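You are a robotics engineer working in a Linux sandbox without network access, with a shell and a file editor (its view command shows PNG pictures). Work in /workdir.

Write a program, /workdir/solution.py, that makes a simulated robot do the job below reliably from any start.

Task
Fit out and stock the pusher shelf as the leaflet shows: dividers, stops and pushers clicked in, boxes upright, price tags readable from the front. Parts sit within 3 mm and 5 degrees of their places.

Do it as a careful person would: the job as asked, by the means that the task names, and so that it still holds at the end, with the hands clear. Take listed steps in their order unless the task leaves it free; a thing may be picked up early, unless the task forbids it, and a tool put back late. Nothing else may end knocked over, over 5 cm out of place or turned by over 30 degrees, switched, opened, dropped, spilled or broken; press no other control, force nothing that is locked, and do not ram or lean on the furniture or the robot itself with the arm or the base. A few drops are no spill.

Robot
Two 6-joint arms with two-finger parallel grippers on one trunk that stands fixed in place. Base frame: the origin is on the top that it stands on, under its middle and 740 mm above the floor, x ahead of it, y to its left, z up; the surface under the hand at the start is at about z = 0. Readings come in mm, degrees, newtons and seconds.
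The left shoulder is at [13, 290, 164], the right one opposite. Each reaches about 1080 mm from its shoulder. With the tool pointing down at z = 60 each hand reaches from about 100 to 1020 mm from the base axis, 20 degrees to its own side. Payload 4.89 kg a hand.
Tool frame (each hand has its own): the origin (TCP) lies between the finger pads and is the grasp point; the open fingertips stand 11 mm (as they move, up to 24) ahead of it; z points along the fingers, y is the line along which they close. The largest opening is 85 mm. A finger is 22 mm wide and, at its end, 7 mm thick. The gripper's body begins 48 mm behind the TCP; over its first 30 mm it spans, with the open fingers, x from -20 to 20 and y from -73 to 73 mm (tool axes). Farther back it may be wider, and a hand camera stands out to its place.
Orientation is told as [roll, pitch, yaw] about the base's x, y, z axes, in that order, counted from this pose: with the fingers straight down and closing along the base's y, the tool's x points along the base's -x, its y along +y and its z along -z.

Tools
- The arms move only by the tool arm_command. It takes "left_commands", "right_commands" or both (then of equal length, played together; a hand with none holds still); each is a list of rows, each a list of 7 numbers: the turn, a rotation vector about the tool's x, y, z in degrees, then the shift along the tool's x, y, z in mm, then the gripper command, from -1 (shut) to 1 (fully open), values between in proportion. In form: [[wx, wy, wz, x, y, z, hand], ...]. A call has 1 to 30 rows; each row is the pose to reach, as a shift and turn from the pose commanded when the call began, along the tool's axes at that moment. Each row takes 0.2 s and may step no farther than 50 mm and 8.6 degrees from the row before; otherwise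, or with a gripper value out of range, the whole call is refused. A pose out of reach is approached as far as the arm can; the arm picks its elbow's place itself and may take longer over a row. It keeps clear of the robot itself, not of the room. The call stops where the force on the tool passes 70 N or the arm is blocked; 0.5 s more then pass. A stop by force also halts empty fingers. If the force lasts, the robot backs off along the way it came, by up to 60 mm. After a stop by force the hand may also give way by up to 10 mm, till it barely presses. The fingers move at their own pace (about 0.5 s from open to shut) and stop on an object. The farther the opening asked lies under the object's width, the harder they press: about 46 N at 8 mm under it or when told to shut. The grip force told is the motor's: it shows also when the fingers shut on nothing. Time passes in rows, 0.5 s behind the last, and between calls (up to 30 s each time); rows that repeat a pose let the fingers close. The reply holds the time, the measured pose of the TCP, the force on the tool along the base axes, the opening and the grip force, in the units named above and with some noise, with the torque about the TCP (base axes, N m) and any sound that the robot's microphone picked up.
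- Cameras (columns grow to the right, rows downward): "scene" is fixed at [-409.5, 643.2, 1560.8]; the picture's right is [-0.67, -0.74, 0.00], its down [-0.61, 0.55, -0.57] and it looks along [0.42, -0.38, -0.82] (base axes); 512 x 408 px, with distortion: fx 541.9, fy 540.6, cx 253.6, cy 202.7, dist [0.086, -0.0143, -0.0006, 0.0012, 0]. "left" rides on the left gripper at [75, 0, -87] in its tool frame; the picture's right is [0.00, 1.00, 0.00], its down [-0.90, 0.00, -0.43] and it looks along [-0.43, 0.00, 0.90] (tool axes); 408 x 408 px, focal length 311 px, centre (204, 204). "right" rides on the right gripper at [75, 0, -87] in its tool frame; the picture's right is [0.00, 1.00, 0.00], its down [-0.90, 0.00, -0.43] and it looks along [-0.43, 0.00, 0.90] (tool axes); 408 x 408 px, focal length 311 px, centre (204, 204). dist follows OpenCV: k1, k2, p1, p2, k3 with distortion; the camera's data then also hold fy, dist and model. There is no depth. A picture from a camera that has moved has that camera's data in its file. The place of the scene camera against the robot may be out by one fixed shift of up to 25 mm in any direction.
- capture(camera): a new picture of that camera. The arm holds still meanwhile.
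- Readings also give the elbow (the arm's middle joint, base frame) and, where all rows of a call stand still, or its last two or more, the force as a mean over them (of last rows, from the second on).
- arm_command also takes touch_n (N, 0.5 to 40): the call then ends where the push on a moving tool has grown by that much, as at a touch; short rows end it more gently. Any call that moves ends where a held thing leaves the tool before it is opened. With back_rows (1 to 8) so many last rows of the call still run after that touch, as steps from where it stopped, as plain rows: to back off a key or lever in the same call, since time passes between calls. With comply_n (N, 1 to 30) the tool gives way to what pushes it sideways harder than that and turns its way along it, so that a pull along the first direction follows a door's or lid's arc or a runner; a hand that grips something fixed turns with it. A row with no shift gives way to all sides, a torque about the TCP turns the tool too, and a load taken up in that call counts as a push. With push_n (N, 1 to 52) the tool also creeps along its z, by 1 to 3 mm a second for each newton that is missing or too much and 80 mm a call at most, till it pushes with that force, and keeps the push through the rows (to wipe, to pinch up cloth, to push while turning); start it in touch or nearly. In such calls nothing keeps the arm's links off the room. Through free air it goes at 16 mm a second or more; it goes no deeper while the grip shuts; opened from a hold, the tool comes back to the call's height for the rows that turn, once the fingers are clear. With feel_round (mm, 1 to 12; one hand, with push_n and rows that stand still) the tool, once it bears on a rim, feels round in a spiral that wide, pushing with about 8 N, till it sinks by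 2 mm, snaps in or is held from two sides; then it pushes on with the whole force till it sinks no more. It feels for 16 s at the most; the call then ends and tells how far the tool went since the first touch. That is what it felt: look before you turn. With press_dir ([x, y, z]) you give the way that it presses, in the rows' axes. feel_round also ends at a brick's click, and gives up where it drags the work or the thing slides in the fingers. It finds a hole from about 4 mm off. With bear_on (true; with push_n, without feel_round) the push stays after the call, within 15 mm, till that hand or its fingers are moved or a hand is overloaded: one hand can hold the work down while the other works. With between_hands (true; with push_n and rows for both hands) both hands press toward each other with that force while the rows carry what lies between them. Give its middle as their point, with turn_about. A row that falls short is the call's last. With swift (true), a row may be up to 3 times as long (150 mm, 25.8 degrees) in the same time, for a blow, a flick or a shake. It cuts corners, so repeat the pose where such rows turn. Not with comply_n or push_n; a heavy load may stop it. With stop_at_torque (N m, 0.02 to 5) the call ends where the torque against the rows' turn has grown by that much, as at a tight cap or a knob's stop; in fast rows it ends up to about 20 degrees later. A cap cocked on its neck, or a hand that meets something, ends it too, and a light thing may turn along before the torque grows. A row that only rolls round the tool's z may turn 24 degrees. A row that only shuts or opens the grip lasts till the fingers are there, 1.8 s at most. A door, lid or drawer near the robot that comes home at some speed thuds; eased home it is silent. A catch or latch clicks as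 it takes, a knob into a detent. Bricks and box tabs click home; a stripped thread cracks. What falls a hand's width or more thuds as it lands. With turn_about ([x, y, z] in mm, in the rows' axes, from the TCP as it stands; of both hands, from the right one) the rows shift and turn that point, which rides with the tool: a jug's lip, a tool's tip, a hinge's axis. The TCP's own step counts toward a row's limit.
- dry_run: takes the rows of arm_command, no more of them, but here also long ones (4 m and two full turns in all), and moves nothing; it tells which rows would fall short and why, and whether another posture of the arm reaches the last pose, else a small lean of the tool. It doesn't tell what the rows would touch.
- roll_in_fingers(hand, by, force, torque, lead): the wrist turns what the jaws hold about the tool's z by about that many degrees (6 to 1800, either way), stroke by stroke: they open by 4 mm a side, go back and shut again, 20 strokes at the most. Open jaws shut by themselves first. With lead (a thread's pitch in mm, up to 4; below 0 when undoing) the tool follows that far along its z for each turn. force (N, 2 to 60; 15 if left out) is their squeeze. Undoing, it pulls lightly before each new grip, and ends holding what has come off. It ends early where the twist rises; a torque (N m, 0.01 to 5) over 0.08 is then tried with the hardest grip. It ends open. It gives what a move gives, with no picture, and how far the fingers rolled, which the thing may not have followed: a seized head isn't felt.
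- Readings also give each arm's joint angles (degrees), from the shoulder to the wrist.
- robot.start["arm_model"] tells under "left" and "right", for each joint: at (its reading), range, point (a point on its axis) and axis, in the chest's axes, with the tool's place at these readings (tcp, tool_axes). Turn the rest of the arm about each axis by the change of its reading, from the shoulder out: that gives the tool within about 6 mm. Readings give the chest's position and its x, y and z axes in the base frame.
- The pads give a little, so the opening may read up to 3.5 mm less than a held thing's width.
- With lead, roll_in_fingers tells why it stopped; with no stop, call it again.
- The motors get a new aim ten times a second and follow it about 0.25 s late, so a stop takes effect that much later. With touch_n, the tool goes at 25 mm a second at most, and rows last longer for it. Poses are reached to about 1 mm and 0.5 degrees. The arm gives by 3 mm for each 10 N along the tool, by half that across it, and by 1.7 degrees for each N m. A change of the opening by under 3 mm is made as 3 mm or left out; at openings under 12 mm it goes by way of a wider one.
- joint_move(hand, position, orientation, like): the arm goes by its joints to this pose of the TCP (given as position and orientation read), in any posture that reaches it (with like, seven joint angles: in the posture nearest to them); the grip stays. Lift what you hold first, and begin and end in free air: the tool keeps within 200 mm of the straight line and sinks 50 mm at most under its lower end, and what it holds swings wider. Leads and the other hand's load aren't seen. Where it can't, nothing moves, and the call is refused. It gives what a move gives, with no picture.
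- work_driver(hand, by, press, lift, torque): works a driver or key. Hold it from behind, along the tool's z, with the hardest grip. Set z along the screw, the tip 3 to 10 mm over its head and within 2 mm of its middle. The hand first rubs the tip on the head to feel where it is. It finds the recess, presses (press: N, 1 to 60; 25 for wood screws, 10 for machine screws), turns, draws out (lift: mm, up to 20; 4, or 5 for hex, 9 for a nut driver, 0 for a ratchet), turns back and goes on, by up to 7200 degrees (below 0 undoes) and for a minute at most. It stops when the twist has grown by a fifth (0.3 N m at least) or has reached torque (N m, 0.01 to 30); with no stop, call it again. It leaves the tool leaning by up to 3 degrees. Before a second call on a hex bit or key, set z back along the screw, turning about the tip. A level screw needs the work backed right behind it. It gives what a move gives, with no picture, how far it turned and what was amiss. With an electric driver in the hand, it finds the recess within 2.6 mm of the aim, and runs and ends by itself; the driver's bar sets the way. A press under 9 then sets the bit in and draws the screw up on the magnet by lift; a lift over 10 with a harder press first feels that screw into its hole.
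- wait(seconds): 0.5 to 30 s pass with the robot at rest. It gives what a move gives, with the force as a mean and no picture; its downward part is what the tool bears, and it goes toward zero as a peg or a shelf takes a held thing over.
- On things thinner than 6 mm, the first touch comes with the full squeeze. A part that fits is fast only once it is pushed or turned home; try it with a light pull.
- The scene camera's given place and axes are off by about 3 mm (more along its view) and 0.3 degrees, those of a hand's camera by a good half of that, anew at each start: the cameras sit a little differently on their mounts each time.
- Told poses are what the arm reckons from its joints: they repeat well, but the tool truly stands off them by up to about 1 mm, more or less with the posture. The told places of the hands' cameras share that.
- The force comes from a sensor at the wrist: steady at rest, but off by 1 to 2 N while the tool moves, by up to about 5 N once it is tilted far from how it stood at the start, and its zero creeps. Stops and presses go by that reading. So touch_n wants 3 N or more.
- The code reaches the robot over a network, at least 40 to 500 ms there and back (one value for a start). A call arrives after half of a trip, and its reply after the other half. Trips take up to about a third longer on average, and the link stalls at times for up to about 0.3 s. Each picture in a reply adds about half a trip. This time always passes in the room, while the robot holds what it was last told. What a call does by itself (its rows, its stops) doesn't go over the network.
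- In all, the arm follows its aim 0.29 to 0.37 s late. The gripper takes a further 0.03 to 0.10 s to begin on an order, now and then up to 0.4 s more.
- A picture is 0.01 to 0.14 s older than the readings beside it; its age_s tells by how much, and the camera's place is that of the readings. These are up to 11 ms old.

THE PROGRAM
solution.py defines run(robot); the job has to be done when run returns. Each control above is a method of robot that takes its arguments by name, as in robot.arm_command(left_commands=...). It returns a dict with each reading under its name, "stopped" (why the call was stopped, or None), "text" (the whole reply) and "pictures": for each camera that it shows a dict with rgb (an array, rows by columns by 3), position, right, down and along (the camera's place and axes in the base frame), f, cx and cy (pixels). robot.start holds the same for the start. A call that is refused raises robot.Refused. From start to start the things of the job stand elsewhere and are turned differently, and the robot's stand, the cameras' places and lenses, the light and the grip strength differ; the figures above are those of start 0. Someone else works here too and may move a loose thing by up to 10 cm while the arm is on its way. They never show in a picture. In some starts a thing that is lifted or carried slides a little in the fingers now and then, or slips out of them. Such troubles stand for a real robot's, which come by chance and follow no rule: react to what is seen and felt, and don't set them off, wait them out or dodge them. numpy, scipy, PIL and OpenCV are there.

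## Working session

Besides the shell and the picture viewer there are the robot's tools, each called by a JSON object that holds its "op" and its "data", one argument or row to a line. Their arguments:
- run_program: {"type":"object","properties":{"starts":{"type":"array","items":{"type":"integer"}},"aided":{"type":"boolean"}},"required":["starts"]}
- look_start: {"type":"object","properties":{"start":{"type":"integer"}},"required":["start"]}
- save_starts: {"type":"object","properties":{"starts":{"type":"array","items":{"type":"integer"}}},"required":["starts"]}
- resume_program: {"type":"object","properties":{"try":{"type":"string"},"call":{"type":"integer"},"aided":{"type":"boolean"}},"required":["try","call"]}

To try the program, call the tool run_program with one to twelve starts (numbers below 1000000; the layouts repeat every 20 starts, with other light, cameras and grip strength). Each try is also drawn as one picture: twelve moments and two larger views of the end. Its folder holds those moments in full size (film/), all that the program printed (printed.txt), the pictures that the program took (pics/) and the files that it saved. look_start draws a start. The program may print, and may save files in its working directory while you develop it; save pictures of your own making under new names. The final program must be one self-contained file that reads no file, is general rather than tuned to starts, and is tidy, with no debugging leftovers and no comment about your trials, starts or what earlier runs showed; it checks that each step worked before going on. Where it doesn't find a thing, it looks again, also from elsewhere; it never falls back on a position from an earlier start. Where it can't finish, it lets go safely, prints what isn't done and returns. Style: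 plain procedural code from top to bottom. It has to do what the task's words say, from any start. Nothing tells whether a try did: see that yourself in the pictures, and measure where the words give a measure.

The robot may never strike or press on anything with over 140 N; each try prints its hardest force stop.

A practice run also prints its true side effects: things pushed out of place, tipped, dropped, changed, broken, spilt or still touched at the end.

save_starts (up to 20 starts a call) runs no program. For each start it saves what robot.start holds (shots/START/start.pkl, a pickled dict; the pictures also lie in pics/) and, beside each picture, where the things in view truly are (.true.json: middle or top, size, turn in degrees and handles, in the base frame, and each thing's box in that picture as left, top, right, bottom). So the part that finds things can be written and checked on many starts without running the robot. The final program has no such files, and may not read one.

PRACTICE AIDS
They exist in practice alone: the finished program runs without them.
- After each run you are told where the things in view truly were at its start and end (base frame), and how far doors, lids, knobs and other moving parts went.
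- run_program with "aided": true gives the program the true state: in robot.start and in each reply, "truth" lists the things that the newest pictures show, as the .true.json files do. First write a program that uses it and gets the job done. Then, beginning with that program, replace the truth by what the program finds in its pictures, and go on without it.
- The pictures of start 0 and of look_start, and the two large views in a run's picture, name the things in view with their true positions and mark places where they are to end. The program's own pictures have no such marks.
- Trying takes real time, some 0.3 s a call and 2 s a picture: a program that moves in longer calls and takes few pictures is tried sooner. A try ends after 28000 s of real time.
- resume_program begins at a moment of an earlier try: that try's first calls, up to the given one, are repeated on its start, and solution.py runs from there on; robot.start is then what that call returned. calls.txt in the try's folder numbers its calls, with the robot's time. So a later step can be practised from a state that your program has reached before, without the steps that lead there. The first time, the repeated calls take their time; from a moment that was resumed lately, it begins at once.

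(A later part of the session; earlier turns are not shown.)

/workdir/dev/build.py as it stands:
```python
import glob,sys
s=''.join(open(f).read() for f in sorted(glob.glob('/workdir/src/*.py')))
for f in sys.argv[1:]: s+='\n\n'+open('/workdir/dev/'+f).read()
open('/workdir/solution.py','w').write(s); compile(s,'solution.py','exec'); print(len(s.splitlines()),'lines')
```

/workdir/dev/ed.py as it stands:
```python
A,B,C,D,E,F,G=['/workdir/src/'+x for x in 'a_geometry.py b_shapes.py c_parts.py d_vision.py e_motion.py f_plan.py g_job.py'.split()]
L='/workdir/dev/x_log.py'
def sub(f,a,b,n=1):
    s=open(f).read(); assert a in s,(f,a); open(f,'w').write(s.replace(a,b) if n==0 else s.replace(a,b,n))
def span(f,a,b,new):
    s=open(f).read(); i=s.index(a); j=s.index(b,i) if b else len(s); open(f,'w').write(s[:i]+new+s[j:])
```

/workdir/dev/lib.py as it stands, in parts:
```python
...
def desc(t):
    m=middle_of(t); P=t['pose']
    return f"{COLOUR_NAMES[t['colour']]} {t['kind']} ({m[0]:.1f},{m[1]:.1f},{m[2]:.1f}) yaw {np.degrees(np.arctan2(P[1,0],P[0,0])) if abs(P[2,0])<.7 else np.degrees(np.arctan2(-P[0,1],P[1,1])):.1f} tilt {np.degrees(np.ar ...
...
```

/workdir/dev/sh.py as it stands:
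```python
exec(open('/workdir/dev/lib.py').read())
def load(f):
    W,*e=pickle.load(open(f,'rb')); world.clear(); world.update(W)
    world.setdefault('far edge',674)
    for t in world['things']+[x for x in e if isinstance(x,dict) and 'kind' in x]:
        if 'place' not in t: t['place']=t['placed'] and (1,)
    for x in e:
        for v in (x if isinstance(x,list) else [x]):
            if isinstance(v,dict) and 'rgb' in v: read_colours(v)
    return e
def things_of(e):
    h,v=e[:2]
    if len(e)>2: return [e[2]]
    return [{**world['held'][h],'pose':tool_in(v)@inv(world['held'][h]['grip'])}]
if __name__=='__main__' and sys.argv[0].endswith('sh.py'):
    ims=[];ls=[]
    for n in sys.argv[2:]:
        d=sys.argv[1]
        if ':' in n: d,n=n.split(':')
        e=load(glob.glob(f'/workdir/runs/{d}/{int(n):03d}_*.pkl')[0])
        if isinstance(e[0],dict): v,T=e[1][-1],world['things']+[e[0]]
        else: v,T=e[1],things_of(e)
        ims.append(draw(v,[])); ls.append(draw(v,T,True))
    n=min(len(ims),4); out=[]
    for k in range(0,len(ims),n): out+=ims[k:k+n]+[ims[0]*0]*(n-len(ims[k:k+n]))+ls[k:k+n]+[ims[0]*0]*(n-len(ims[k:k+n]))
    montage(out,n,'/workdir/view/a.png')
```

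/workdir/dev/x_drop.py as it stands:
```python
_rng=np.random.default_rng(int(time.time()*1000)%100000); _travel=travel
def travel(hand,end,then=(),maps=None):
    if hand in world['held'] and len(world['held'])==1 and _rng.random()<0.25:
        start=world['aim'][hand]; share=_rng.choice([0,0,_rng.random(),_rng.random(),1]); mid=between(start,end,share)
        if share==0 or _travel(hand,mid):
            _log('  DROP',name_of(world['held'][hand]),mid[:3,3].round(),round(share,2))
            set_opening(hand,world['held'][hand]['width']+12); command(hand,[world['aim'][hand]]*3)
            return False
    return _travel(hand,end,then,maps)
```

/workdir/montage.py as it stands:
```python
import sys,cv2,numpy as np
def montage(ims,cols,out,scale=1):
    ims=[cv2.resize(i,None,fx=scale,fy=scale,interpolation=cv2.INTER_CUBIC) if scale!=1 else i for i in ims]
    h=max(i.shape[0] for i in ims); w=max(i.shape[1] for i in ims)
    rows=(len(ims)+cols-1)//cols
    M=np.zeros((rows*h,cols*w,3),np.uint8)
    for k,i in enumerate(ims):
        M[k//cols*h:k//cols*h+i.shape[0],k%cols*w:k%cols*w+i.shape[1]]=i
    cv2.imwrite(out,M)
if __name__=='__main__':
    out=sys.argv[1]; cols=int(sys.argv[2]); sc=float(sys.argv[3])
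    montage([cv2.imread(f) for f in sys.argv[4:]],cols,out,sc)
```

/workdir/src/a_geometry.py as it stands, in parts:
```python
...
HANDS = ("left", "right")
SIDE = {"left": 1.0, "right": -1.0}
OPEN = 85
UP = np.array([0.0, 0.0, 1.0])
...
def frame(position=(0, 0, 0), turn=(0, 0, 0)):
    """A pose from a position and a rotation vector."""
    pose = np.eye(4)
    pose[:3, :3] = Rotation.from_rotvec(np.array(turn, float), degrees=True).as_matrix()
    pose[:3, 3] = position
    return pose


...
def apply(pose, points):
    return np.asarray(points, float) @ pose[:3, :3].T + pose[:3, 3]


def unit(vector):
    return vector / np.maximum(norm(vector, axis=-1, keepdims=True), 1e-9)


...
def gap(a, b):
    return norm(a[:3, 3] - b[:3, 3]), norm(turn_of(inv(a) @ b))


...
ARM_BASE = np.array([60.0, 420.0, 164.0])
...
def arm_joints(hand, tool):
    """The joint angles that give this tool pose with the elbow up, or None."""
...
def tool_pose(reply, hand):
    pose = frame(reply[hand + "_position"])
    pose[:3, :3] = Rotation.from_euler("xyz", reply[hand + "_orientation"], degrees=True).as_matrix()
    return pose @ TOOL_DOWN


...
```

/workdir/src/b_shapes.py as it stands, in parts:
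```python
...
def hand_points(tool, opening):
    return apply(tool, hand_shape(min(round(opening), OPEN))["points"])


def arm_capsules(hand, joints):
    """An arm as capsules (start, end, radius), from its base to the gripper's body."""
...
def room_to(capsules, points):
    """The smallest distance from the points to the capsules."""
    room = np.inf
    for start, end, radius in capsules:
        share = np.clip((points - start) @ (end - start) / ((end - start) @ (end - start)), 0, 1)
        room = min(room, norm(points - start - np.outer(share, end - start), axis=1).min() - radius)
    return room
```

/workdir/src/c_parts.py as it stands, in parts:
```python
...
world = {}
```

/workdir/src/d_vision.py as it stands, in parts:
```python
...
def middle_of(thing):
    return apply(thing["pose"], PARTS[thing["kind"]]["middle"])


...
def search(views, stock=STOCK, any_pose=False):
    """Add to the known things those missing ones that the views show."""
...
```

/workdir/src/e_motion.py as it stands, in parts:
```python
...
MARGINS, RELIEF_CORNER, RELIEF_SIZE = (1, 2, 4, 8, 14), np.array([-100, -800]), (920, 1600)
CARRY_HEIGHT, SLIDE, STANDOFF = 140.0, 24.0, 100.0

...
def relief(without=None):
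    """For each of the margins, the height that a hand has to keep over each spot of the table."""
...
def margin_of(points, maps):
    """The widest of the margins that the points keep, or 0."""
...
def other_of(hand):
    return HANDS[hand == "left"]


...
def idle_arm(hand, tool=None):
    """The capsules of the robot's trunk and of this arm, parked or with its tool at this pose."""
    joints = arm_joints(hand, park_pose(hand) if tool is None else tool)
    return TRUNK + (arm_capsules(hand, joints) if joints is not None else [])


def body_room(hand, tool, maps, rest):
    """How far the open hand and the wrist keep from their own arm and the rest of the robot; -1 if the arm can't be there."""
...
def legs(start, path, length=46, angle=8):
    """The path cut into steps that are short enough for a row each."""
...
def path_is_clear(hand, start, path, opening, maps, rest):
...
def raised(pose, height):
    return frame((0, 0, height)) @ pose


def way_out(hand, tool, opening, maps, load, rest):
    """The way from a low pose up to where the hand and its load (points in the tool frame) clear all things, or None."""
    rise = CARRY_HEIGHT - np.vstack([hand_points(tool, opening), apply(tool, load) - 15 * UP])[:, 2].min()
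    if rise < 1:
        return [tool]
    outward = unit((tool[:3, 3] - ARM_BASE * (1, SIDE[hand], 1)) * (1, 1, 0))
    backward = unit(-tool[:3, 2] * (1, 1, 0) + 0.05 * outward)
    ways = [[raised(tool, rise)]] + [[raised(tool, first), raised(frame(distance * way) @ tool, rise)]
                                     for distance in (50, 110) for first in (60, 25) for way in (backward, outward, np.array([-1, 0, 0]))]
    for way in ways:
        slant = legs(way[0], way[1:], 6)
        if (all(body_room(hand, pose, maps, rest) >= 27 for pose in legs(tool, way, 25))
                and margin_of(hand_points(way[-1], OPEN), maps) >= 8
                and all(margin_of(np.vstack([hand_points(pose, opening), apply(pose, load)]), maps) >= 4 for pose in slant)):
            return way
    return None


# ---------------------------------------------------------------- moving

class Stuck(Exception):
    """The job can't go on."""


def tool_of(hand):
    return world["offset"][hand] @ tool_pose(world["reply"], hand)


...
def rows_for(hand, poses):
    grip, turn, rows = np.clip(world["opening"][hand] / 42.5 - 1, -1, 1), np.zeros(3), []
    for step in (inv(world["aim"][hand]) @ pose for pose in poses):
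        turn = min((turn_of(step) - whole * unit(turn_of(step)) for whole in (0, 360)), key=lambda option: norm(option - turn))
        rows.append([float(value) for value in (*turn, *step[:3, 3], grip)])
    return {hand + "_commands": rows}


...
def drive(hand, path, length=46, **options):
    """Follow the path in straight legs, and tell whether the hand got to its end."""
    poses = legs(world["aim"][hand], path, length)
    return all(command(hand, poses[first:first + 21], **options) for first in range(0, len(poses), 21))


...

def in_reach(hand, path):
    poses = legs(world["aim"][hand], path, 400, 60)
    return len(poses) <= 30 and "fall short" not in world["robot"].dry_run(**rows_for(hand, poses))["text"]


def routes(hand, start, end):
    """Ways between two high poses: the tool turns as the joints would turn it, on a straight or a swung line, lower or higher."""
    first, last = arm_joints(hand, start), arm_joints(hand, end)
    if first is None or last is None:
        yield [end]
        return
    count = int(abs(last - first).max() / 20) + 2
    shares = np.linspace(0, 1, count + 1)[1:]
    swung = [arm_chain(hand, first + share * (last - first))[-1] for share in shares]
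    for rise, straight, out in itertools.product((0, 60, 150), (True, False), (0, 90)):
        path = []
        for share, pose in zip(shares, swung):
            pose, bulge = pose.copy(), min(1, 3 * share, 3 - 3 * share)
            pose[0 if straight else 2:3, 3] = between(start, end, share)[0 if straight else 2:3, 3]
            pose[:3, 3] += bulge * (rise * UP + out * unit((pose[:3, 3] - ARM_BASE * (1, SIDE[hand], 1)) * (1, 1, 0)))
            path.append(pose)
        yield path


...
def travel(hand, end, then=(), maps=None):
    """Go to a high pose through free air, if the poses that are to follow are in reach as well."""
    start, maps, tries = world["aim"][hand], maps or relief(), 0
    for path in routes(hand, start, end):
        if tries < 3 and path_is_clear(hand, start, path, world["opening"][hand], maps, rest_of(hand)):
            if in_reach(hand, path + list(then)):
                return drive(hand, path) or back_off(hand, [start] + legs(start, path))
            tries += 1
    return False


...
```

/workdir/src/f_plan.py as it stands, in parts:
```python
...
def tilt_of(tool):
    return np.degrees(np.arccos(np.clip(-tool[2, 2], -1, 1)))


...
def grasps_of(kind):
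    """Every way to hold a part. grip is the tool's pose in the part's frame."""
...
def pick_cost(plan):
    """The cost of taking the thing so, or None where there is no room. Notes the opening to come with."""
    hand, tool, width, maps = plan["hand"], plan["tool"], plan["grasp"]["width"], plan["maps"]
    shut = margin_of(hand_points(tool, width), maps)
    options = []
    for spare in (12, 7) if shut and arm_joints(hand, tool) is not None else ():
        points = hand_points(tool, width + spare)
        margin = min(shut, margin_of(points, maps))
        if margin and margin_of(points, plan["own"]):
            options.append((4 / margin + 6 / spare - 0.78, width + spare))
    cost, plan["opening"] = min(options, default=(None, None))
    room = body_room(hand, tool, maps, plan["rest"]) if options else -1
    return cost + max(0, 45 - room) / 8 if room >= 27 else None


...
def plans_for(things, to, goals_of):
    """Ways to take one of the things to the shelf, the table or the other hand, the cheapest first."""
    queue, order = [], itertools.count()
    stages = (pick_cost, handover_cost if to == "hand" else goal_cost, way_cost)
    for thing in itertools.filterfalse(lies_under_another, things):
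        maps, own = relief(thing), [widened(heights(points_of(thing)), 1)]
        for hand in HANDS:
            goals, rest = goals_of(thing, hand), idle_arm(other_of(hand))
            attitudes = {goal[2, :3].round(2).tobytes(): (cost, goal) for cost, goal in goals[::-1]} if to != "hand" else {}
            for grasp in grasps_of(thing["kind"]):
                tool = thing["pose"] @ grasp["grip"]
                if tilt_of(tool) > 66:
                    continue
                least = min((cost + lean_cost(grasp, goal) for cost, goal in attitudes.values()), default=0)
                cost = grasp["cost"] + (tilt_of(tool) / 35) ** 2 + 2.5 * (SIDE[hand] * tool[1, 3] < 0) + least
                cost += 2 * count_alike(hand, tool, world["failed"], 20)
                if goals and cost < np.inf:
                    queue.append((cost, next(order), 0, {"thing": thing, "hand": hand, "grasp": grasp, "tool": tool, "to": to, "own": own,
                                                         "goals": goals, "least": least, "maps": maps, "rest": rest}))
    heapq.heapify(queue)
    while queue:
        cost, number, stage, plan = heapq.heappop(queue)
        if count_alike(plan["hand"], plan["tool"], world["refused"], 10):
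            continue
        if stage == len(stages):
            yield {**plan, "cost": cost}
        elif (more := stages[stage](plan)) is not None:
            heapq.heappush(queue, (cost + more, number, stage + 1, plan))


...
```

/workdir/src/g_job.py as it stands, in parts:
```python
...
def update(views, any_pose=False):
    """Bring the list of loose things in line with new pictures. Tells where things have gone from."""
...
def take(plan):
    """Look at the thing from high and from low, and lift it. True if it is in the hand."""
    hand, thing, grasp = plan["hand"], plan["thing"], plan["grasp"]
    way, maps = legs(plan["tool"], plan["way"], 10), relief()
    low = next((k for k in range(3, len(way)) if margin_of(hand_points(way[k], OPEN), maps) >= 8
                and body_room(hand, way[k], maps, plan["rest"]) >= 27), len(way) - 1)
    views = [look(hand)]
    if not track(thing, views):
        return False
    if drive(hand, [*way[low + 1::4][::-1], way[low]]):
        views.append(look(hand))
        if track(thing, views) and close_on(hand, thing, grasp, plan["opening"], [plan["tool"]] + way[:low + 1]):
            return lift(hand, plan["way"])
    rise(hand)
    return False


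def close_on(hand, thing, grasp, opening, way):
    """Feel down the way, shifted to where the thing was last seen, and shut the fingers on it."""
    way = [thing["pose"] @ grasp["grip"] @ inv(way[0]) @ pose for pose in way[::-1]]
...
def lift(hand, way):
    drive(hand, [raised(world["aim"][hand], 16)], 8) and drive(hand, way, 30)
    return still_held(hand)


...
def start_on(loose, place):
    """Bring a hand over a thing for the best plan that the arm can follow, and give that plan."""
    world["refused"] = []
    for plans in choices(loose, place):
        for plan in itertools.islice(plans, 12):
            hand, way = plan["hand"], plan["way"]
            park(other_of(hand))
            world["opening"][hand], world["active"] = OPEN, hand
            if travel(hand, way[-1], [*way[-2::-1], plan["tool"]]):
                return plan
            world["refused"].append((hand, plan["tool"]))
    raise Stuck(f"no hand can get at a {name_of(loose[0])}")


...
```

View /workdir/runs/021_start16/film.png

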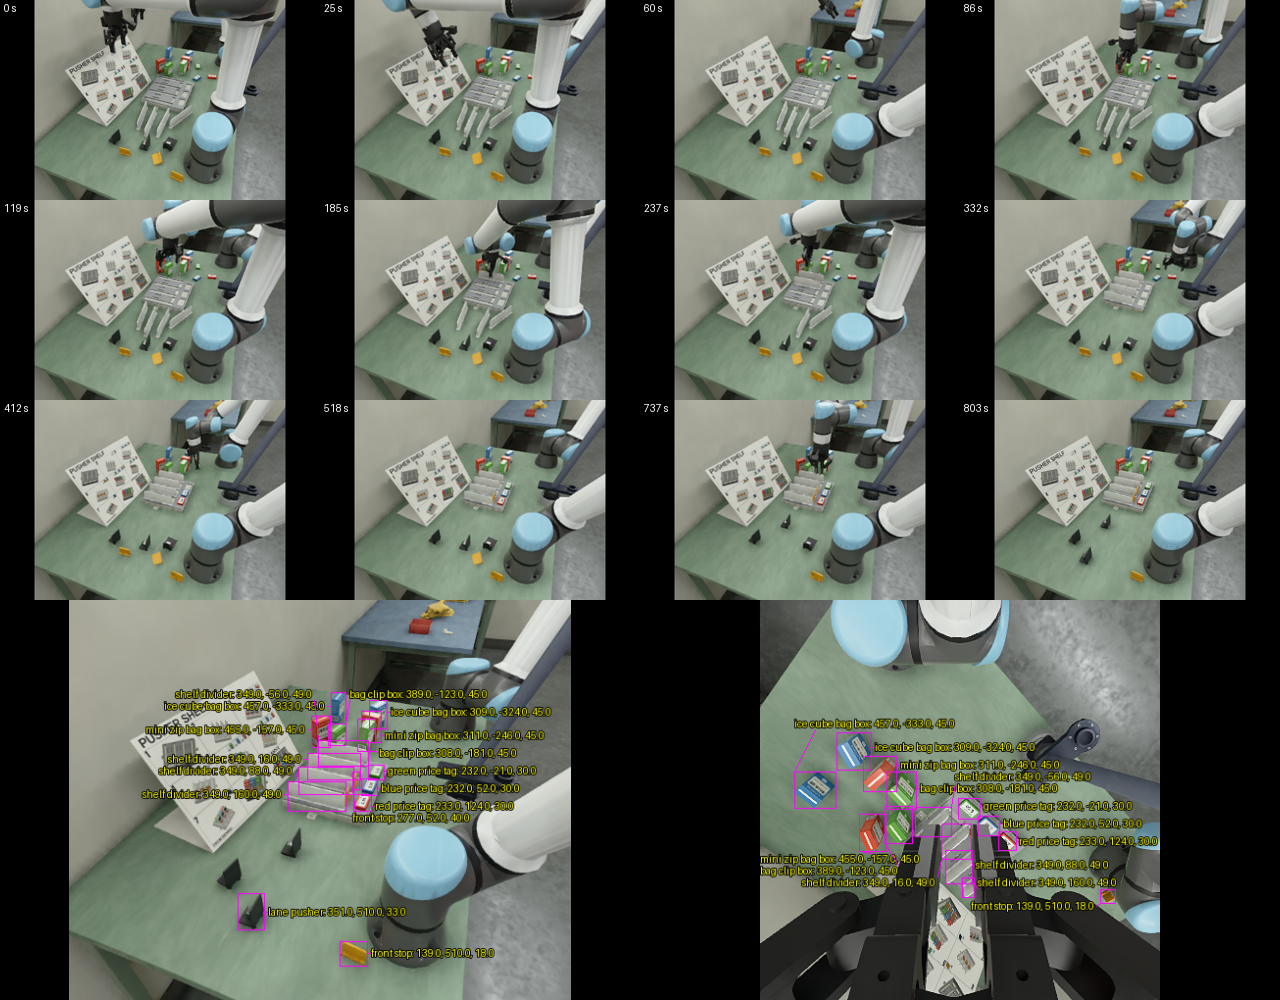

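```bash
cd /workdir && cat dev/x_probe.py; cat dev/lib.py | head -60; cat dev/t14.py; ls data; grep -h "fall short" runs/021_start16/moves.txt | head -2; sed -n '245,247p' runs/021_start16/calls.txt | cut -c1-300
```

```text
import pickle,re
def run(robot):
    begin(robot)
    for h in HANDS: park(h)
    seed=int(abs(robot.start['left_position'][0])*10); rng=np.random.default_rng(seed); out=[]
    maps=relief(); zero=[np.full(RELIEF_SIZE,-1,np.float32)]*5
    while len(out)<450:
        hand='left' if rng.random()<.75 else 'right'
        az=np.radians(rng.uniform(-100,60)); rho=rng.uniform(115,215)
        p=np.array([60+rho*np.cos(az),420+rho*np.sin(az),rng.uniform(18,50)])
        ta=rng.uniform(0,360); tilt=rng.uniform(0,64)
        tool=frame(p)@frame(turn=tilt*np.array([np.cos(np.radians(ta)),np.sin(np.radians(ta)),0]))@frame(turn=(0,0,rng.uniform(0,360)))@TOOL_DOWN
        if hand_points(tool,30)[:,2].min()<1: continue
        rest=idle_arm(other_of(hand)); world['opening'][hand]=85
        r=body_room(hand,tool,30,zero,rest)
        if not 8<r<70: continue
        outward=unit((p-(60,420,0))*(1,1,0)); high=frame(outward*90+(0,0,150))@tool; mid=frame(outward*90)@tool
        if min(body_room(hand,q,85,zero,rest) for q in (high,mid))<40: continue
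        path=next((q for q in routes(hand,world['aim'][hand],high) if path_is_clear(hand,world['aim'][hand],q,85,zero,rest)),None)
        if path is None: continue
        poses=legs(world['aim'][hand],path+[mid,tool],400,60)
        if len(poses)>30: continue
        op=rng.choice([30,85]); world['opening'][hand]=op
        t=robot.dry_run(**rows_for(hand,poses))['text']
        out.append((hand,mid,tool,op,len(poses),t))
    pickle.dump(out,open('probe.pkl','wb'))
import pickle,sys,glob,json,time,os
sys.path.insert(0,'/workdir')
for _f in sorted(glob.glob('/workdir/src/*.py')): exec(compile(open(_f).read(),_f,'exec'))
from montage import montage
PAL=np.array([(40,0,40),(90,130,90),(255,255,255),(0,0,0),(0,0,255),(0,160,255),(0,255,0),(255,80,0),(130,130,130)],'u1')
def draw(view,things,label=False,scale=1):
    im=PAL[view['label']] if label else ((view['rgb'][...,::-1]/255.)**.8*255).astype('u1')
    im=cv2.resize(im,None,fx=scale,fy=scale,interpolation=cv2.INTER_CUBIC if not label else 0)
    for t in things:
        sol=t.get('solids') or PARTS[t['kind']]['solids']
        for b in sol:
            px=(np.clip(project(view,apply(t['pose'],b['corners'])),-3000,3000)+.5)*scale-.5
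            cv2.polylines(im,[cv2.convexHull(np.round(px*8).astype('i4'))],True,(255,0,255),1,cv2.LINE_AA,3)
    return im[::-1,::-1].copy()
def desc(t):
    m=middle_of(t); P=t['pose']
    return f"{COLOUR_NAMES[t['colour']]} {t['kind']} ({m[0]:.1f},{m[1]:.1f},{m[2]:.1f}) yaw {np.degrees(np.arctan2(P[1,0],P[0,0])) if abs(P[2,0])<.7 else np.degrees(np.arctan2(-P[0,1],P[1,1])):.1f} tilt {np.degrees(np.arccos(np.clip(P[2,2],-1,1))):.0f} n{t.get('matched')} s{t.get('support',0):.2f}"
def reset():
    world.clear(); world.update({'mount':{h:np.eye(4) for h in HANDS},'table colour':{},'shelf':NOWHERE,'offset':{h:np.eye(4) for h in HANDS},'things':[],'held':{}})
exec(open('/workdir/dev/lib.py').read())
def pd(p):
    g=p['grasp']; r=f"{p['to']} {p['hand'][0]} w{g['width']} o{p['opening']} tilt {tilt_of(p['tool']):.0f}->{tilt_of(p['goal']@g['grip']):.0f} tip{apply(g['grip'],(0,0,fingertip(g['width'])[1])).round().astype(int)} way{len(p['way'])} c{p['cost']:.1f}"
    if p['to']=='hand': g=p['second']; r+=f" | w{g['width']} tip{apply(g['grip'],(0,0,fingertip(g['width'])[1])).round().astype(int)} at {p['goal'][:3,3].round()}"
    return r
def loadL(s):
    W,V=pickle.load(open(f'data/L{s}.pkl','rb')); world.clear(); world.update(W); world['held']={}
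    sh=world['shelf']; c=between(sh['left'],sh['right'],.5); c[2,3]=28
    world['shelf']=c; world['offset']={h:c@inv(sh[h]) for h in HANDS}; world['failed']=[]; world['refused']=[]; world['far edge']=674
    for t in world['things']: t['place']=None
    world['park']=dict.fromkeys(HANDS,45)
    world['table']=world['table'][15:].copy()
    return V
if sys.argv[0].endswith('t14.py'):
  for s in map(int,sys.argv[1:]):
    loadL(s); T0=time.time(); print('layout',s)
    for kind,colour,pl in steps():
        for n in range(5):
            t0=time.time()
            c=[t for t in world['things'] if (t['kind'],t['colour'],t['place'])==(kind,colour,None)]
            p=next((p for g in choices(c,pl) for p in g),None)
            t=p['thing'] if p else c[0]
            if not p or p['to']!='shelf' or p['cost']>5: print('  ',desc(t).split(' n')[0].ljust(54),pd(p) if p else 'NONE',round(time.time()-t0),flush=True)
            if p and p['to']=='table': t['pose']=p['goal']; t['set down']=True
            else: break
        t['pose']=world['shelf']@frame(pl); t['place']=pl
    print('   time',round(time.time()-T0))
L0.pkl
L1.pkl
L10.pkl
L11.pkl
L12.pkl
L13.pkl
L14.pkl
L15.pkl
L16.pkl
L17.pkl
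L18.pkl
L19.pkl
L2.pkl
L3.pkl
L4.pkl
L5.pkl
L6.pkl
L7.pkl
L8.pkl
L9.pkl
probe.pkl
probeX.pkl
px.pkl
src_before_ctx
survey0.pkl
survey15.pkl
survey16.pkl
survey17.pkl
survey19.pkl
survey5.pkl
survey7.pkl
survey9.pkl
w0.pkl
w15.pkl
w16.pkl
w17.pkl
w19.pkl
w5.pkl
w7.pkl
w9.pkl
247 dry_run left hand would fall short: row 3, 4 (row 3: the arm would meet the robot's body; short by 3.0 mm and 0.0 degrees; another posture of the arm reaches the last pose)
248 dry_run left hand would fall short: row 3, 4 (row 3: the arm would meet the robot's body; short by 3.0 mm and 0.0 degrees; another posture of the arm reaches the last pose)
245 498.8 s arm_command
246 500.2 s arm_command
247 503.4 s dry_run
```

```bash
cd /workdir && export OMP_NUM_THREADS=1 OPENBLAS_NUM_THREADS=1 && cat > /tmp/t.py <<'EOF'
exec(open('/workdir/dev/sh.py').read().split("if __name__")[0])
load('runs/021_start16/001_survey.pkl')
T=[t for t in world['things'] if t['kind']=='stop' and middle_of(t)[0]<160][0]; print(desc(T))
world['things']=[T]; world['failed']=[]; world['refused']=[]
maps=relief(T)
def detail(hand,tool):
    j=arm_joints(hand,tool)
    if j is None: return None
    arm=arm_capsules(hand,j); rest=idle_arm(other_of(hand))
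    axes=np.vstack([np.linspace(s,e,7) for s,e,_ in arm[4:]]); pts=hand_points(tool,OPEN)[::17]
    return j.round(),[round(room_to([c],pts)) for c in arm[:3]],[round(room_to([c],axes[7:])-38) for c in arm[:3]],round(room_to(rest,pts)),round(room_to(rest,axes)-42)
for pos in ([145.8,573.7,179.5],[140.3,528.8,82.9],[140,523,60],[140.7,528.7,105],[142,545,125],[140,523,25]):
    print(pos,detail('left',tool_pose({'left_position':pos,'left_orientation':[0,45,85]},'left')))
print(detail('left',tool_pose({'left_position':[181,-386,84],'left_orientation':[0,-7.4,168]},'left')))
print(detail('left',tool_pose({'left_position':[181,-386,20],'left_orientation':[0,-7.4,168]},'left')))
for hand in HANDS:
  seen={}
  for g in grasps_of('stop'):
    tool=T['pose']@g['grip']
    if tilt_of(tool)>80 or not margin_of(hand_points(tool,g['width']+7),maps): continue
    k=(g['width'],tool[:3,:3].round(2).tobytes())
    r=body_room(hand,tool,maps,idle_arm(other_of(hand)))
    if k not in seen or r>seen[k][0]: seen[k]=(r,tool)
  for (w,_),(r,tool) in sorted(seen.items(),key=lambda e:-e[1][0])[:14]:
    print(hand,w,round(r),round(tilt_of(tool)),tool[:3,2].round(2),tool[:3,0].round(2),tool[:3,3].round(),detail(hand,tool))
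EOF
python3 /tmp/t.py
```

```text
orange stop (138.3,509.2,18.0) yaw 84.9 tilt 0 n118 s1.00
[145.8, 573.7, 179.5] (array([-96., -17., 129.,  68.,  98.,  -8.]), [128, 71, 63], [198, 140, 132], 533, 279)
[140.3, 528.8, 82.9] (array([-98., -15., 145.,  86.,  99.,  -9.]), [44, 53, 46], [110, 75, 70], 487, 290)
[140, 523, 60] (array([-98., -12., 148.,  91.,  99., -10.]), [35, 41, 41], [96, 72, 67], 481, 306)
[140.7, 528.7, 105] (array([-98., -18., 143.,  80.,  99.,  -9.]), [51, 40, 32], [120, 76, 70], 487, 273)
[142, 545, 125] (array([-97., -17., 139.,  77.,  99.,  -9.]), [74, 46, 38], [144, 95, 89], 503, 277)
[140, 523, 25] (array([-98.,  -5., 150., 101.,  99., -10.]), [35, 39, 41], [87, 83, 77], 481, 348)
(array([  70.,   52.,   52.,  100.,   84., -122.]), [676, 684, 400], [649, 626, 274], 36, 45)
(array([  70.,   55.,   56.,  107.,   84., -122.]), [673, 688, 403], [629, 614, 275], 28, 35)
left 46 42 68 [-0.08 -0.92 -0.38] [-0.03 -0.38  0.92] [140. 528.  23.] (array([-96.,  18., 140.,  90., 100.,  -4.]), [42, 97, 93], [109, 126, 120], 488, 500)
left 46 40 60 [-0.08 -0.86 -0.5 ] [-0.04 -0.5   0.87] [140. 527.  25.] (array([-97.,  10., 143.,  94., 100.,  -6.]), [40, 79, 77], [103, 113, 107], 486, 450)
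left 46 38 52 [-0.07 -0.79 -0.61] [-0.05 -0.61  0.79] [140. 526.  28.] (array([-97.,   2., 146.,  97., 100.,  -8.]), [38, 60, 60], [96, 98, 92], 484, 397)
left 46 36 45 [-0.06 -0.7  -0.71] [-0.06 -0.7   0.71] [140. 524.  25.] (array([-98.,  -5., 150., 101., 100., -10.]), [36, 40, 42], [87, 84, 78], 482, 350)
left 46 30 45 [-0.06 -0.7  -0.71] [ 0.06  0.7  -0.71] [140. 524.  25.] (array([-98.,  -5., 150., 101., 100., 170.]), [30, 73, 68], [87, 84, 78], 475, 350)
left 46 27 38 [-0.05 -0.61 -0.79] [ 0.07  0.79 -0.61] [139. 522.  27.] (array([-100.,  -15.,  154.,  103.,   99.,  168.]), [27, 53, 50], [79, 67, 61], 473, 295)
left 4.2 26 52 [-0.79  0.07 -0.61] [ 0.61 -0.05 -0.79] [157. 508.  39.] (array([-41.,  -2., 150., 106., 125., 148.]), [26, 80, 85], [87, 107, 81], 423, 371)
left 46 25 30 [-0.04 -0.5  -0.87] [ 0.08  0.86 -0.5 ] [139. 520.  28.] (array([-102.,  -26.,  157.,  103.,   98.,  165.]), [25, 32, 30], [70, 48, 41], 471, 245)
left 4.2 23 45 [-0.7   0.06 -0.71] [ 0.7  -0.06 -0.71] [155. 508.  42.] (array([-44., -10., 154., 110., 123., 140.]), [23, 66, 73], [81, 90, 60], 421, 313)
left 4.2 22 68 [-0.92  0.08 -0.38] [-0.38  0.03  0.92] [160. 507.  34.] (array([-36.,  14., 143.,  96., 127., -18.]), [22, 95, 107], [98, 132, 122], 418, 467)
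left 4.2 20 60 [-0.86  0.08 -0.5 ] [-0.5   0.04  0.87] [158. 507.  37.] (array([-38.,   6., 147., 102., 126., -25.]), [20, 87, 99], [93, 120, 102], 417, 423)
left 4.2 19 38 [-0.61  0.05 -0.79] [ 0.79 -0.07 -0.61] [152. 508.  44.] (array([-50., -20., 157., 113., 120., 132.]), [19, 52, 57], [75, 68, 39], 418, 248)
left 46 19 38 [-0.05 -0.61 -0.79] [-0.07 -0.79  0.61] [139. 522.  27.] (array([-100.,  -15.,  154.,  103.,   99.,  -12.]), [33, 19, 26], [79, 67, 61], 473, 295)
left 4.2 18 52 [-0.79  0.07 -0.61] [-0.61  0.05  0.79] [157. 508.  39.] (array([-41.,  -2., 150., 106., 125., -32.]), [18, 78, 88], [87, 107, 81], 415, 371)
right 46 4 8 [ 0.01  0.13 -0.99] [-0.09 -0.99 -0.13] [138. 508.  27.] (array([ 77.,  71.,  27., 105.,  89.,  -8.]), [754, 764, 397], [695, 685, 275], 4, 9)
right 4.2 -1 68 [ 0.92 -0.08 -0.38] [ 0.38 -0.03  0.92] [117. 511.  34.] None
right 4.2 -1 60 [ 0.86 -0.08 -0.5 ] [ 0.5  -0.04  0.87] [118. 511.  37.] None
right 4.2 -1 52 [ 0.79 -0.07 -0.61] [-0.61  0.05 -0.79] [120. 511.  39.] None
right 4.2 -1 52 [ 0.79 -0.07 -0.61] [ 0.61 -0.05  0.79] [120. 511.  39.] None
right 4.2 -1 45 [ 0.7  -0.06 -0.71] [-0.7   0.06 -0.71] [122. 511.  42.] None
right 4.2 -1 45 [ 0.7  -0.06 -0.71] [ 0.7  -0.06  0.71] [122. 511.  42.] None
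right 4.2 -1 38 [ 0.61 -0.05 -0.79] [-0.79  0.07 -0.61] [124. 510.  44.] None
right 4.2 -1 38 [ 0.61 -0.05 -0.79] [ 0.79 -0.07  0.61] [124. 510.  44.] None
right 4.2 -1 30 [ 0.5  -0.04 -0.87] [-0.86  0.08 -0.5 ] [127. 510.  45.] None
right 4.2 -1 30 [ 0.5  -0.04 -0.87] [ 0.86 -0.08  0.5 ] [127. 510.  45.] None
right 4.2 -1 23 [ 0.38 -0.03 -0.92] [-0.92  0.08 -0.38] [129. 510.  47.] None
right 4.2 -1 23 [ 0.38 -0.03 -0.92] [ 0.92 -0.08  0.38] [129. 510.  47.] None
right 4.2 -1 15 [ 0.26 -0.02 -0.97] [-0.96  0.09 -0.26] [132. 510.  48.] None
```

```bash
cd /workdir && cat > dev/x_probe2.py <<'EOF'
import pickle,re
def run(robot):
    W,*e=pickle.load(open('/workdir/runs/021_start16/001_survey.pkl','rb')); world.update(W); world['robot']=robot; world['reply']=robot.start
    world['aim']={h:tool_of(h) for h in HANDS}; world['opening']=dict.fromkeys(HANDS,85)
    T=[t for t in world['things'] if t['kind']=='stop' and middle_of(t)[0]<160][0]; world['things']=[T]
    maps=relief(T); zero=[np.full(RELIEF_SIZE,-1,np.float32)]*5; out=[]
    hand='left'; seen={}; rest=idle_arm('right')
    for g in grasps_of('stop'):
        tool=T['pose']@g['grip']
        if tilt_of(tool)>70 or not margin_of(hand_points(tool,g['width']+7),maps): continue
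        k=(g['width'],(tool[:3,:3].round(2)+0).tobytes()); r=body_room(hand,tool,maps,rest)
        if r>5 and(k not in seen or r>seen[k][0]): seen[k]=(r,tool)
    for (w,_),(r,tool) in sorted(seen.items(),key=lambda e:-e[1][0]):
        outward=unit((tool[:3,3]-(60,420,0))*(1,1,0)); res=[]
        for way in ([frame(outward*110+(0,0,150))@tool,frame(outward*110+(0,0,20))@tool,raised(tool,20)],[frame(outward*110+(0,0,150))@tool,raised(tool,40)],[raised(tool,130)]):
            path=next((q for q in routes(hand,world['aim'][hand],way[0]) if path_is_clear(hand,world['aim'][hand],q,85,zero,rest)),None)
            if path is None: res.append('nopath'); continue
            a=legs(world['aim'][hand],path,400,60); b=legs(way[0],way[1:]+[tool],20)
            t=robot.dry_run(**rows_for(hand,a+b))['text']; m=re.search(r'short: row ([\d, ]+)\(.*short by ([\d.]+)',t)
            res.append('ok' if not m else f"{int(m[1].split(',')[0])-len(a)}..{int(m[1].split(',')[-1])-len(a)}/{len(b)} by {m[2]}")
            out.append((hand,a,b,t))
        print(w,round(r),round(tilt_of(tool)),tool[:3,2].round(1),'cam',tool[2,0].round(1),res)
    pickle.dump(out,open('probe.pkl','wb'))
EOF
python3 dev/build.py x_probe2.py
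```

```text
1811 lines
```

{"op": "resume_program", "data": {
  "try": "021_start16",
  "call": 240
}}

```text
start 16: the program ran to its end; ended at 516 s after 43 calls; force stops 0; side effects: none; picture: runs/022_start16/film.png
truly, at the start (base frame, mm): mini zip bag box middle [311.0, -246.0, 45.0], turned 175.0 degrees; mini zip bag box middle [455.0, -157.0, 45.0], turned -121.0 degrees; red price tag middle [121.0, -201.0, 8.0], turned 11.0 degrees; ice cube bag box middle [309.0, -324.0, 45.0], turned -113.0 degrees; ice cube bag box middle [457.0, -333.0, 45.0], turned -92.0 degrees; blue price tag middle [207.0, -154.0, 8.0], turned -111.0 degrees; bag clip box middle [308.0, -181.0, 45.0], turned -97.0 degrees; bag clip box middle [389.0, -123.0, 45.0], turned -105.0 degrees; green price tag middle [231.0, -293.0, 8.0], turned -77.0 degrees; shelf divider middle [204.0, 225.0, 27.0], turned -25.0 degrees; shelf divider middle [271.0, 288.0, 27.0], turned 0.0 degrees; shelf divider middle [330.0, 304.0, 27.0], turned 5.0 degrees; shelf divider middle [383.0, 280.0, 27.0], turned 9.0 degrees; front stop middle [139.0, 510.0, 18.0], turned -5.0 degrees; lane pusher middle [209.0, 379.0, 18.0], turned -7.0 degrees; front stop middle [234.0, 465.0, 6.0], turned 123.0 degrees
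truly, at the end (base frame, mm): mini zip bag box middle [311.0, -246.0, 45.0], turned 175.0 degrees; mini zip bag box middle [455.0, -157.0, 45.0], turned -121.0 degrees; red price tag middle [233.0, 124.0, 30.0], turned -90.0 degrees; ice cube bag box middle [309.0, -324.0, 45.0], turned -113.0 degrees; ice cube bag box middle [457.0, -333.0, 45.0], turned -92.0 degrees; blue price tag middle [232.0, 52.0, 30.0], turned -90.0 degrees; bag clip box middle [308.0, -181.0, 45.0], turned -97.0 degrees; bag clip box middle [389.0, -123.0, 45.0], turned -105.0 degrees; green price tag middle [232.0, -21.0, 30.0], turned -90.0 degrees; shelf divider middle [349.0, 88.0, 49.0], turned -90.0 degrees; shelf divider middle [349.0, 160.0, 49.0], turned -90.0 degrees; shelf divider middle [349.0, -56.0, 49.0], turned 90.0 degrees; shelf divider middle [349.0, 16.0, 49.0], turned 90.0 degrees; front stop middle [139.0, 510.0, 18.0], turned -5.0 degrees; lane pusher middle [209.0, 379.0, 18.0], turned -7.0 degrees; front stop middle [234.0, 465.0, 6.0], turned 123.0 degrees
46 42 68 [-0.1 -0.9 -0.4] cam 0.9 ['ok', 'ok', '-1..7/7 by 73.0']
46 40 60 [-0.1 -0.9 -0.5] cam 0.9 ['ok', 'ok', '0..4/7 by 15.0']
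46 38 52 [-0.1 -0.8 -0.6] cam 0.8 ['ok', 'ok', 'nopath']
46 36 45 [-0.1 -0.7 -0.7] cam 0.7 ['ok', 'ok', 'nopath']
46 30 45 [-0.1 -0.7 -0.7] cam -0.7 ['nopath', 'nopath', '0..7/7 by 10.0']
46 27 38 [-0.1 -0.6 -0.8] cam -0.6 ['nopath', 'nopath', 'nopath']
4.2 26 52 [-0.8  0.1 -0.6] cam -0.8 ['ok', 'ok', 'ok']
46 25 30 [-0.  -0.5 -0.9] cam -0.5 ['nopath', 'nopath', 'nopath']
4.2 23 45 [-0.7  0.1 -0.7] cam -0.7 ['ok', 'ok', 'ok']
4.2 22 68 [-0.9  0.1 -0.4] cam 0.9 ['ok', 'ok', 'ok']
4.2 20 60 [-0.9  0.1 -0.5] cam 0.9 ['ok', 'ok', 'ok']
4.2 19 38 [-0.6  0.1 -0.8] cam -0.6 ['ok', 'ok', 'ok']
46 19 38 [-0.1 -0.6 -0.8] cam 0.6 ['13..14/14 by 16.0', '8..11/11 by 11.0', 'nopath']
4.2 18 52 [-0.8  0.1 -0.6] cam 0.8 ['ok', 'ok', 'ok']
4.2 16 45 [-0.7  0.1 -0.7] cam 0.7 ['ok', 'ok', 'ok']
4.2 16 30 [-0.5  0.  -0.9] cam -0.5 ['15..15/15 by 13.0', '11..11/11 by 13.0', '7..7/7 by 13.0']
4.2 14 38 [-0.6  0.1 -0.8] cam 0.6 ['ok', 'ok', 'ok']
4.2 12 30 [-0.5  0.  -0.9] cam 0.5 ['15..15/15 by 13.0', '11..11/11 by 13.0', '7..7/7 by 13.0']
46 10 22 [-0.  -0.4 -0.9] cam -0.4 ['nopath', 'nopath', 'nopath']
```

```bash
cd /workdir && export OMP_NUM_THREADS=1 OPENBLAS_NUM_THREADS=1 && cat > /tmp/e.py <<'EOF'
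exec(open('/workdir/dev/ed.py').read())
sub(E,'CARRY_HEIGHT, SLIDE, STANDOFF = 140.0, 24.0, 100.0','CARRY_HEIGHT, SLIDE, STANDOFF, LEAST_ROOM = 140.0, 24.0, 100.0, 12.0')
span(E,'def way_out(','# ---------------------------------------------------------------- moving','''def way_out(hand, tool, opening, maps, load, rest):
    """The way from a low pose up to where the hand and its load (points in the tool frame) clear all things, or None.

    It leads straight up, unless a slanting way keeps farther from the robot's own body.
    """
    rise = CARRY_HEIGHT - np.vstack([hand_points(tool, opening), apply(tool, load) - 15 * UP])[:, 2].min()
    if rise < 1:
        return [tool]
    outward = unit((tool[:3, 3] - ARM_BASE * (1, SIDE[hand], 1)) * (1, 1, 0))
    backward = unit(-tool[:3, 2] * (1, 1, 0) + 0.05 * outward)
    ways = [[raised(tool, rise)]] + [[raised(tool, first), raised(frame(distance * way) @ tool, rise)]
                                     for distance in (50, 110) for first in (60, 25) for way in (backward, outward, np.array([-1, 0, 0]))]
    best = (-np.inf, None)
    for way in ways:
        rooms = np.array([body_room(hand, pose, maps, rest) for pose in legs(tool, way, 25)])
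        score = np.mean(np.minimum(rooms - 50, 0))
        if (rooms.min() >= LEAST_ROOM and rooms[-1] >= 27 and score > best[0] + 1
                and margin_of(hand_points(way[-1], OPEN), maps) >= 8
                and all(margin_of(np.vstack([hand_points(pose, opening), apply(pose, load)]), maps) >= 4 for pose in legs(way[0], way[1:], 6))):
            best = (score, way)
        if best[0] > -2:
            break
    return best[1]


''')
span(E,'def in_reach(','def routes(','''def in_reach(hand, path, then):
    """Ask the robot whether the arm can follow the path, and in finer steps the poses after it."""
    far, near = legs(world["aim"][hand], path), legs(path[-1], then, 20)
    near = near[::-(len(near) // 19 + 1)][::-1]
    far = far[::-(len(far) // (30 - len(near)) + 1)][::-1]
    return "fall short" not in world["robot"].dry_run(**rows_for(hand, far + near))["text"]


''')
sub(E,'if in_reach(hand, path + list(then)):','if in_reach(hand, path, then):')
sub(F,'return cost + max(0, 45 - room) / 8 if room >= 27 else None','return cost + max(0, 45 - room) / 8 + max(0, 27 - room) / 3 if room >= LEAST_ROOM else None')
sub(F,'world["refused"], 10):','world["refused"], 5):')
sub(G,'''    low = next((k for k in range(3, len(way)) if margin_of(hand_points(way[k], OPEN), maps) >= 8
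                and body_room(hand, way[k], maps, plan["rest"]) >= 27), len(way) - 1)
''','''    low = next((k for k in range(3, len(way)) if margin_of(hand_points(way[k], OPEN), maps) >= 8), len(way) - 1)
''')
sub(G,'''            return lift(hand, plan["way"])
    rise(hand)
    return False
''','''            return lift(hand, plan["way"])
    nearest = np.argmin([gap(pose, tool_of(hand))[0] for pose in way])
    if gap(way[nearest], tool_of(hand))[0] < 15:
        drive(hand, way[nearest::4] + way[-1:])
    rise(hand)
    return False
''')
sub(G,'itertools.islice(plans, 12)','itertools.islice(plans, 20)')
EOF
python3 /tmp/e.py; python3 dev/build.py x_log.py; sed -i "s/world\['refused'\]=\[\]/world['refused']=[]/" dev/t14.py; (timeout 550 python3 dev/t14.py 16 5 & timeout 550 python3 dev/t14.py 19 13 7; wait) 2>&1 | cut -c1-200
```

```text
1877 lines
layout 19
   white divider (334.3,213.5,5.2) yaw -76.7 tilt 98      hand l w7 o19 tilt 8->45 tip[-55  -4   4] way1 c4.7 | w3 tip[ 0  0 24] at [400. 219. 161.] 2
   white divider (240.3,200.0,5.2) yaw -83.9 tilt 98      hand l w7 o19 tilt 8->45 tip[55 -4  4] way1 c5.2 | w3 tip[ 0  0 24] at [300. 217. 161.] 1
   green tag (116.4,-294.3,8.0) yaw 3.1 tilt 0            shelf l w30 o42 tilt 0->0 tip[0 0 8] way1 c5.4 1
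layout 16
   orange stop (138.1,509.0,18.0) yaw -94.9 tilt 0        table l w46 o58 tilt 45->45 tip[1 0 9] way2 c8.2 4
   orange stop (233.9,464.4,5.6) yaw 34.0 tilt 101        hand r w46 o58 tilt 11->56 tip[ 2  0 16] way1 c5.7 | w4.2 tip[ 0  0 10] at [ 107. -127.  240.] 6
   green box (411.0,-259.3,45.0) yaw -172.0 tilt 0        shelf r w56 o68 tilt 8->8 tip[ 0  0 79] way1 c5.1 3
   black pusher (92.2,298.7,33.0) yaw -8.8 tilt 0         table l w3.5 o15.5 tilt 45->45 tip[-16   3  52] way1 c5.4 5
   time 30
layout 13
   orange stop (175.3,523.0,18.0) yaw -78.0 tilt 0        shelf l w4.2 o16.2 tilt 15->15 tip[ 0  0 24] way2 c6.2 2
   black pusher (208.7,378.4,18.0) yaw 82.8 tilt 90       table l w18 o30 tilt 52->38 tip[-4  0 21] way2 c8.5 3
   time 37
layout 5
   red tag (178.8,-385.0,8.0) yaw -101.7 tilt 0           shelf l w30 o42 tilt 8->8 tip[ 0  0 10] way1 c6.2 1
   orange stop (318.2,540.6,5.6) yaw -105.7 tilt 101      hand l w46 o58 tilt 4->52 tip[ 4  0 11] way1 c2.7 | w4.2 tip[ 0  0 10] at [ 520. -206.  169.] 8
   orange stop (283.9,453.7,5.6) yaw 0.6 tilt 101         hand r w46 o58 tilt 19->60 tip[ 1  0 10] way1 c5.8 | w4.2 tip[ 0  0 10] at [380. 244. 171.] 4
   orange stop (220.2,448.5,5.6) yaw 97.7 tilt 101        hand r w46 o58 tilt 4->52 tip[ 1  0 15] way2 c9.6 | w4.2 tip[ 0  0 10] at [380. 246. 169.] 7
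   black pusher (416.7,438.0,18.0) yaw -177.3 tilt 90     table l w18 o30 tilt 30->60 tip[-6  0 24] way1 c5.1 1
   red box (325.9,-285.8,45.0) yaw -1.9 tilt 0            shelf r w56 o68 tilt 8->8 tip[ 0  0 79] way1 c5.3 3
   black pusher (234.5,428.3,18.0) yaw -81.4 tilt 90      hand l w38 o50 tilt 45->60 tip[ 4  0 10] way1 c6.5 | w18 tip[-1  0 25] at [ 300. -168.  171.] 23
   time 50
layout 7
   white divider (124.5,33.7,27.0) yaw 102.0 tilt 0       shelf l w3 o15 tilt 22->22 tip[19  0 30] way2 c5.5 4
   white divider (330.8,138.8,5.2) yaw 96.1 tilt 98       hand l w7 o19 tilt 8->45 tip[-55  -4   4] way1 c4.7 | w3 tip[ 0  0 24] at [270. 169. 161.] 1
   red tag (182.0,-495.1,8.0) yaw -9.9 tilt 0             table r w52 o64 tilt 30->30 tip[-2  0  7] way1 c5.3 1
   black pusher (223.6,355.7,18.0) yaw -75.1 tilt 90      hand l w38 o50 tilt 23->49 tip[4 0 9] way1 c5.7 | w18 tip[ 0  0 26] at [ 390. -220.  165.] 25
   time 52
   orange stop (496.9,284.2,5.6) yaw -118.7 tilt 101      hand l w46 o58 tilt 4->52 tip[ 4  0 11] way1 c2.7 | w4.2 tip[ 0  0 10] at [277. 162. 169.] 24
   orange stop (200.8,309.9,5.6) yaw -83.6 tilt 101       hand r w46 o58 tilt 4->52 tip[ 4  0 11] way1 c5.2 | w4.2 tip[ 0  0 10] at [270. 136. 169.] 24
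   time 71
```

```bash
cd /workdir && python3 dev/build.py x_log.py x_drop.py
```

```text
1888 lines
```

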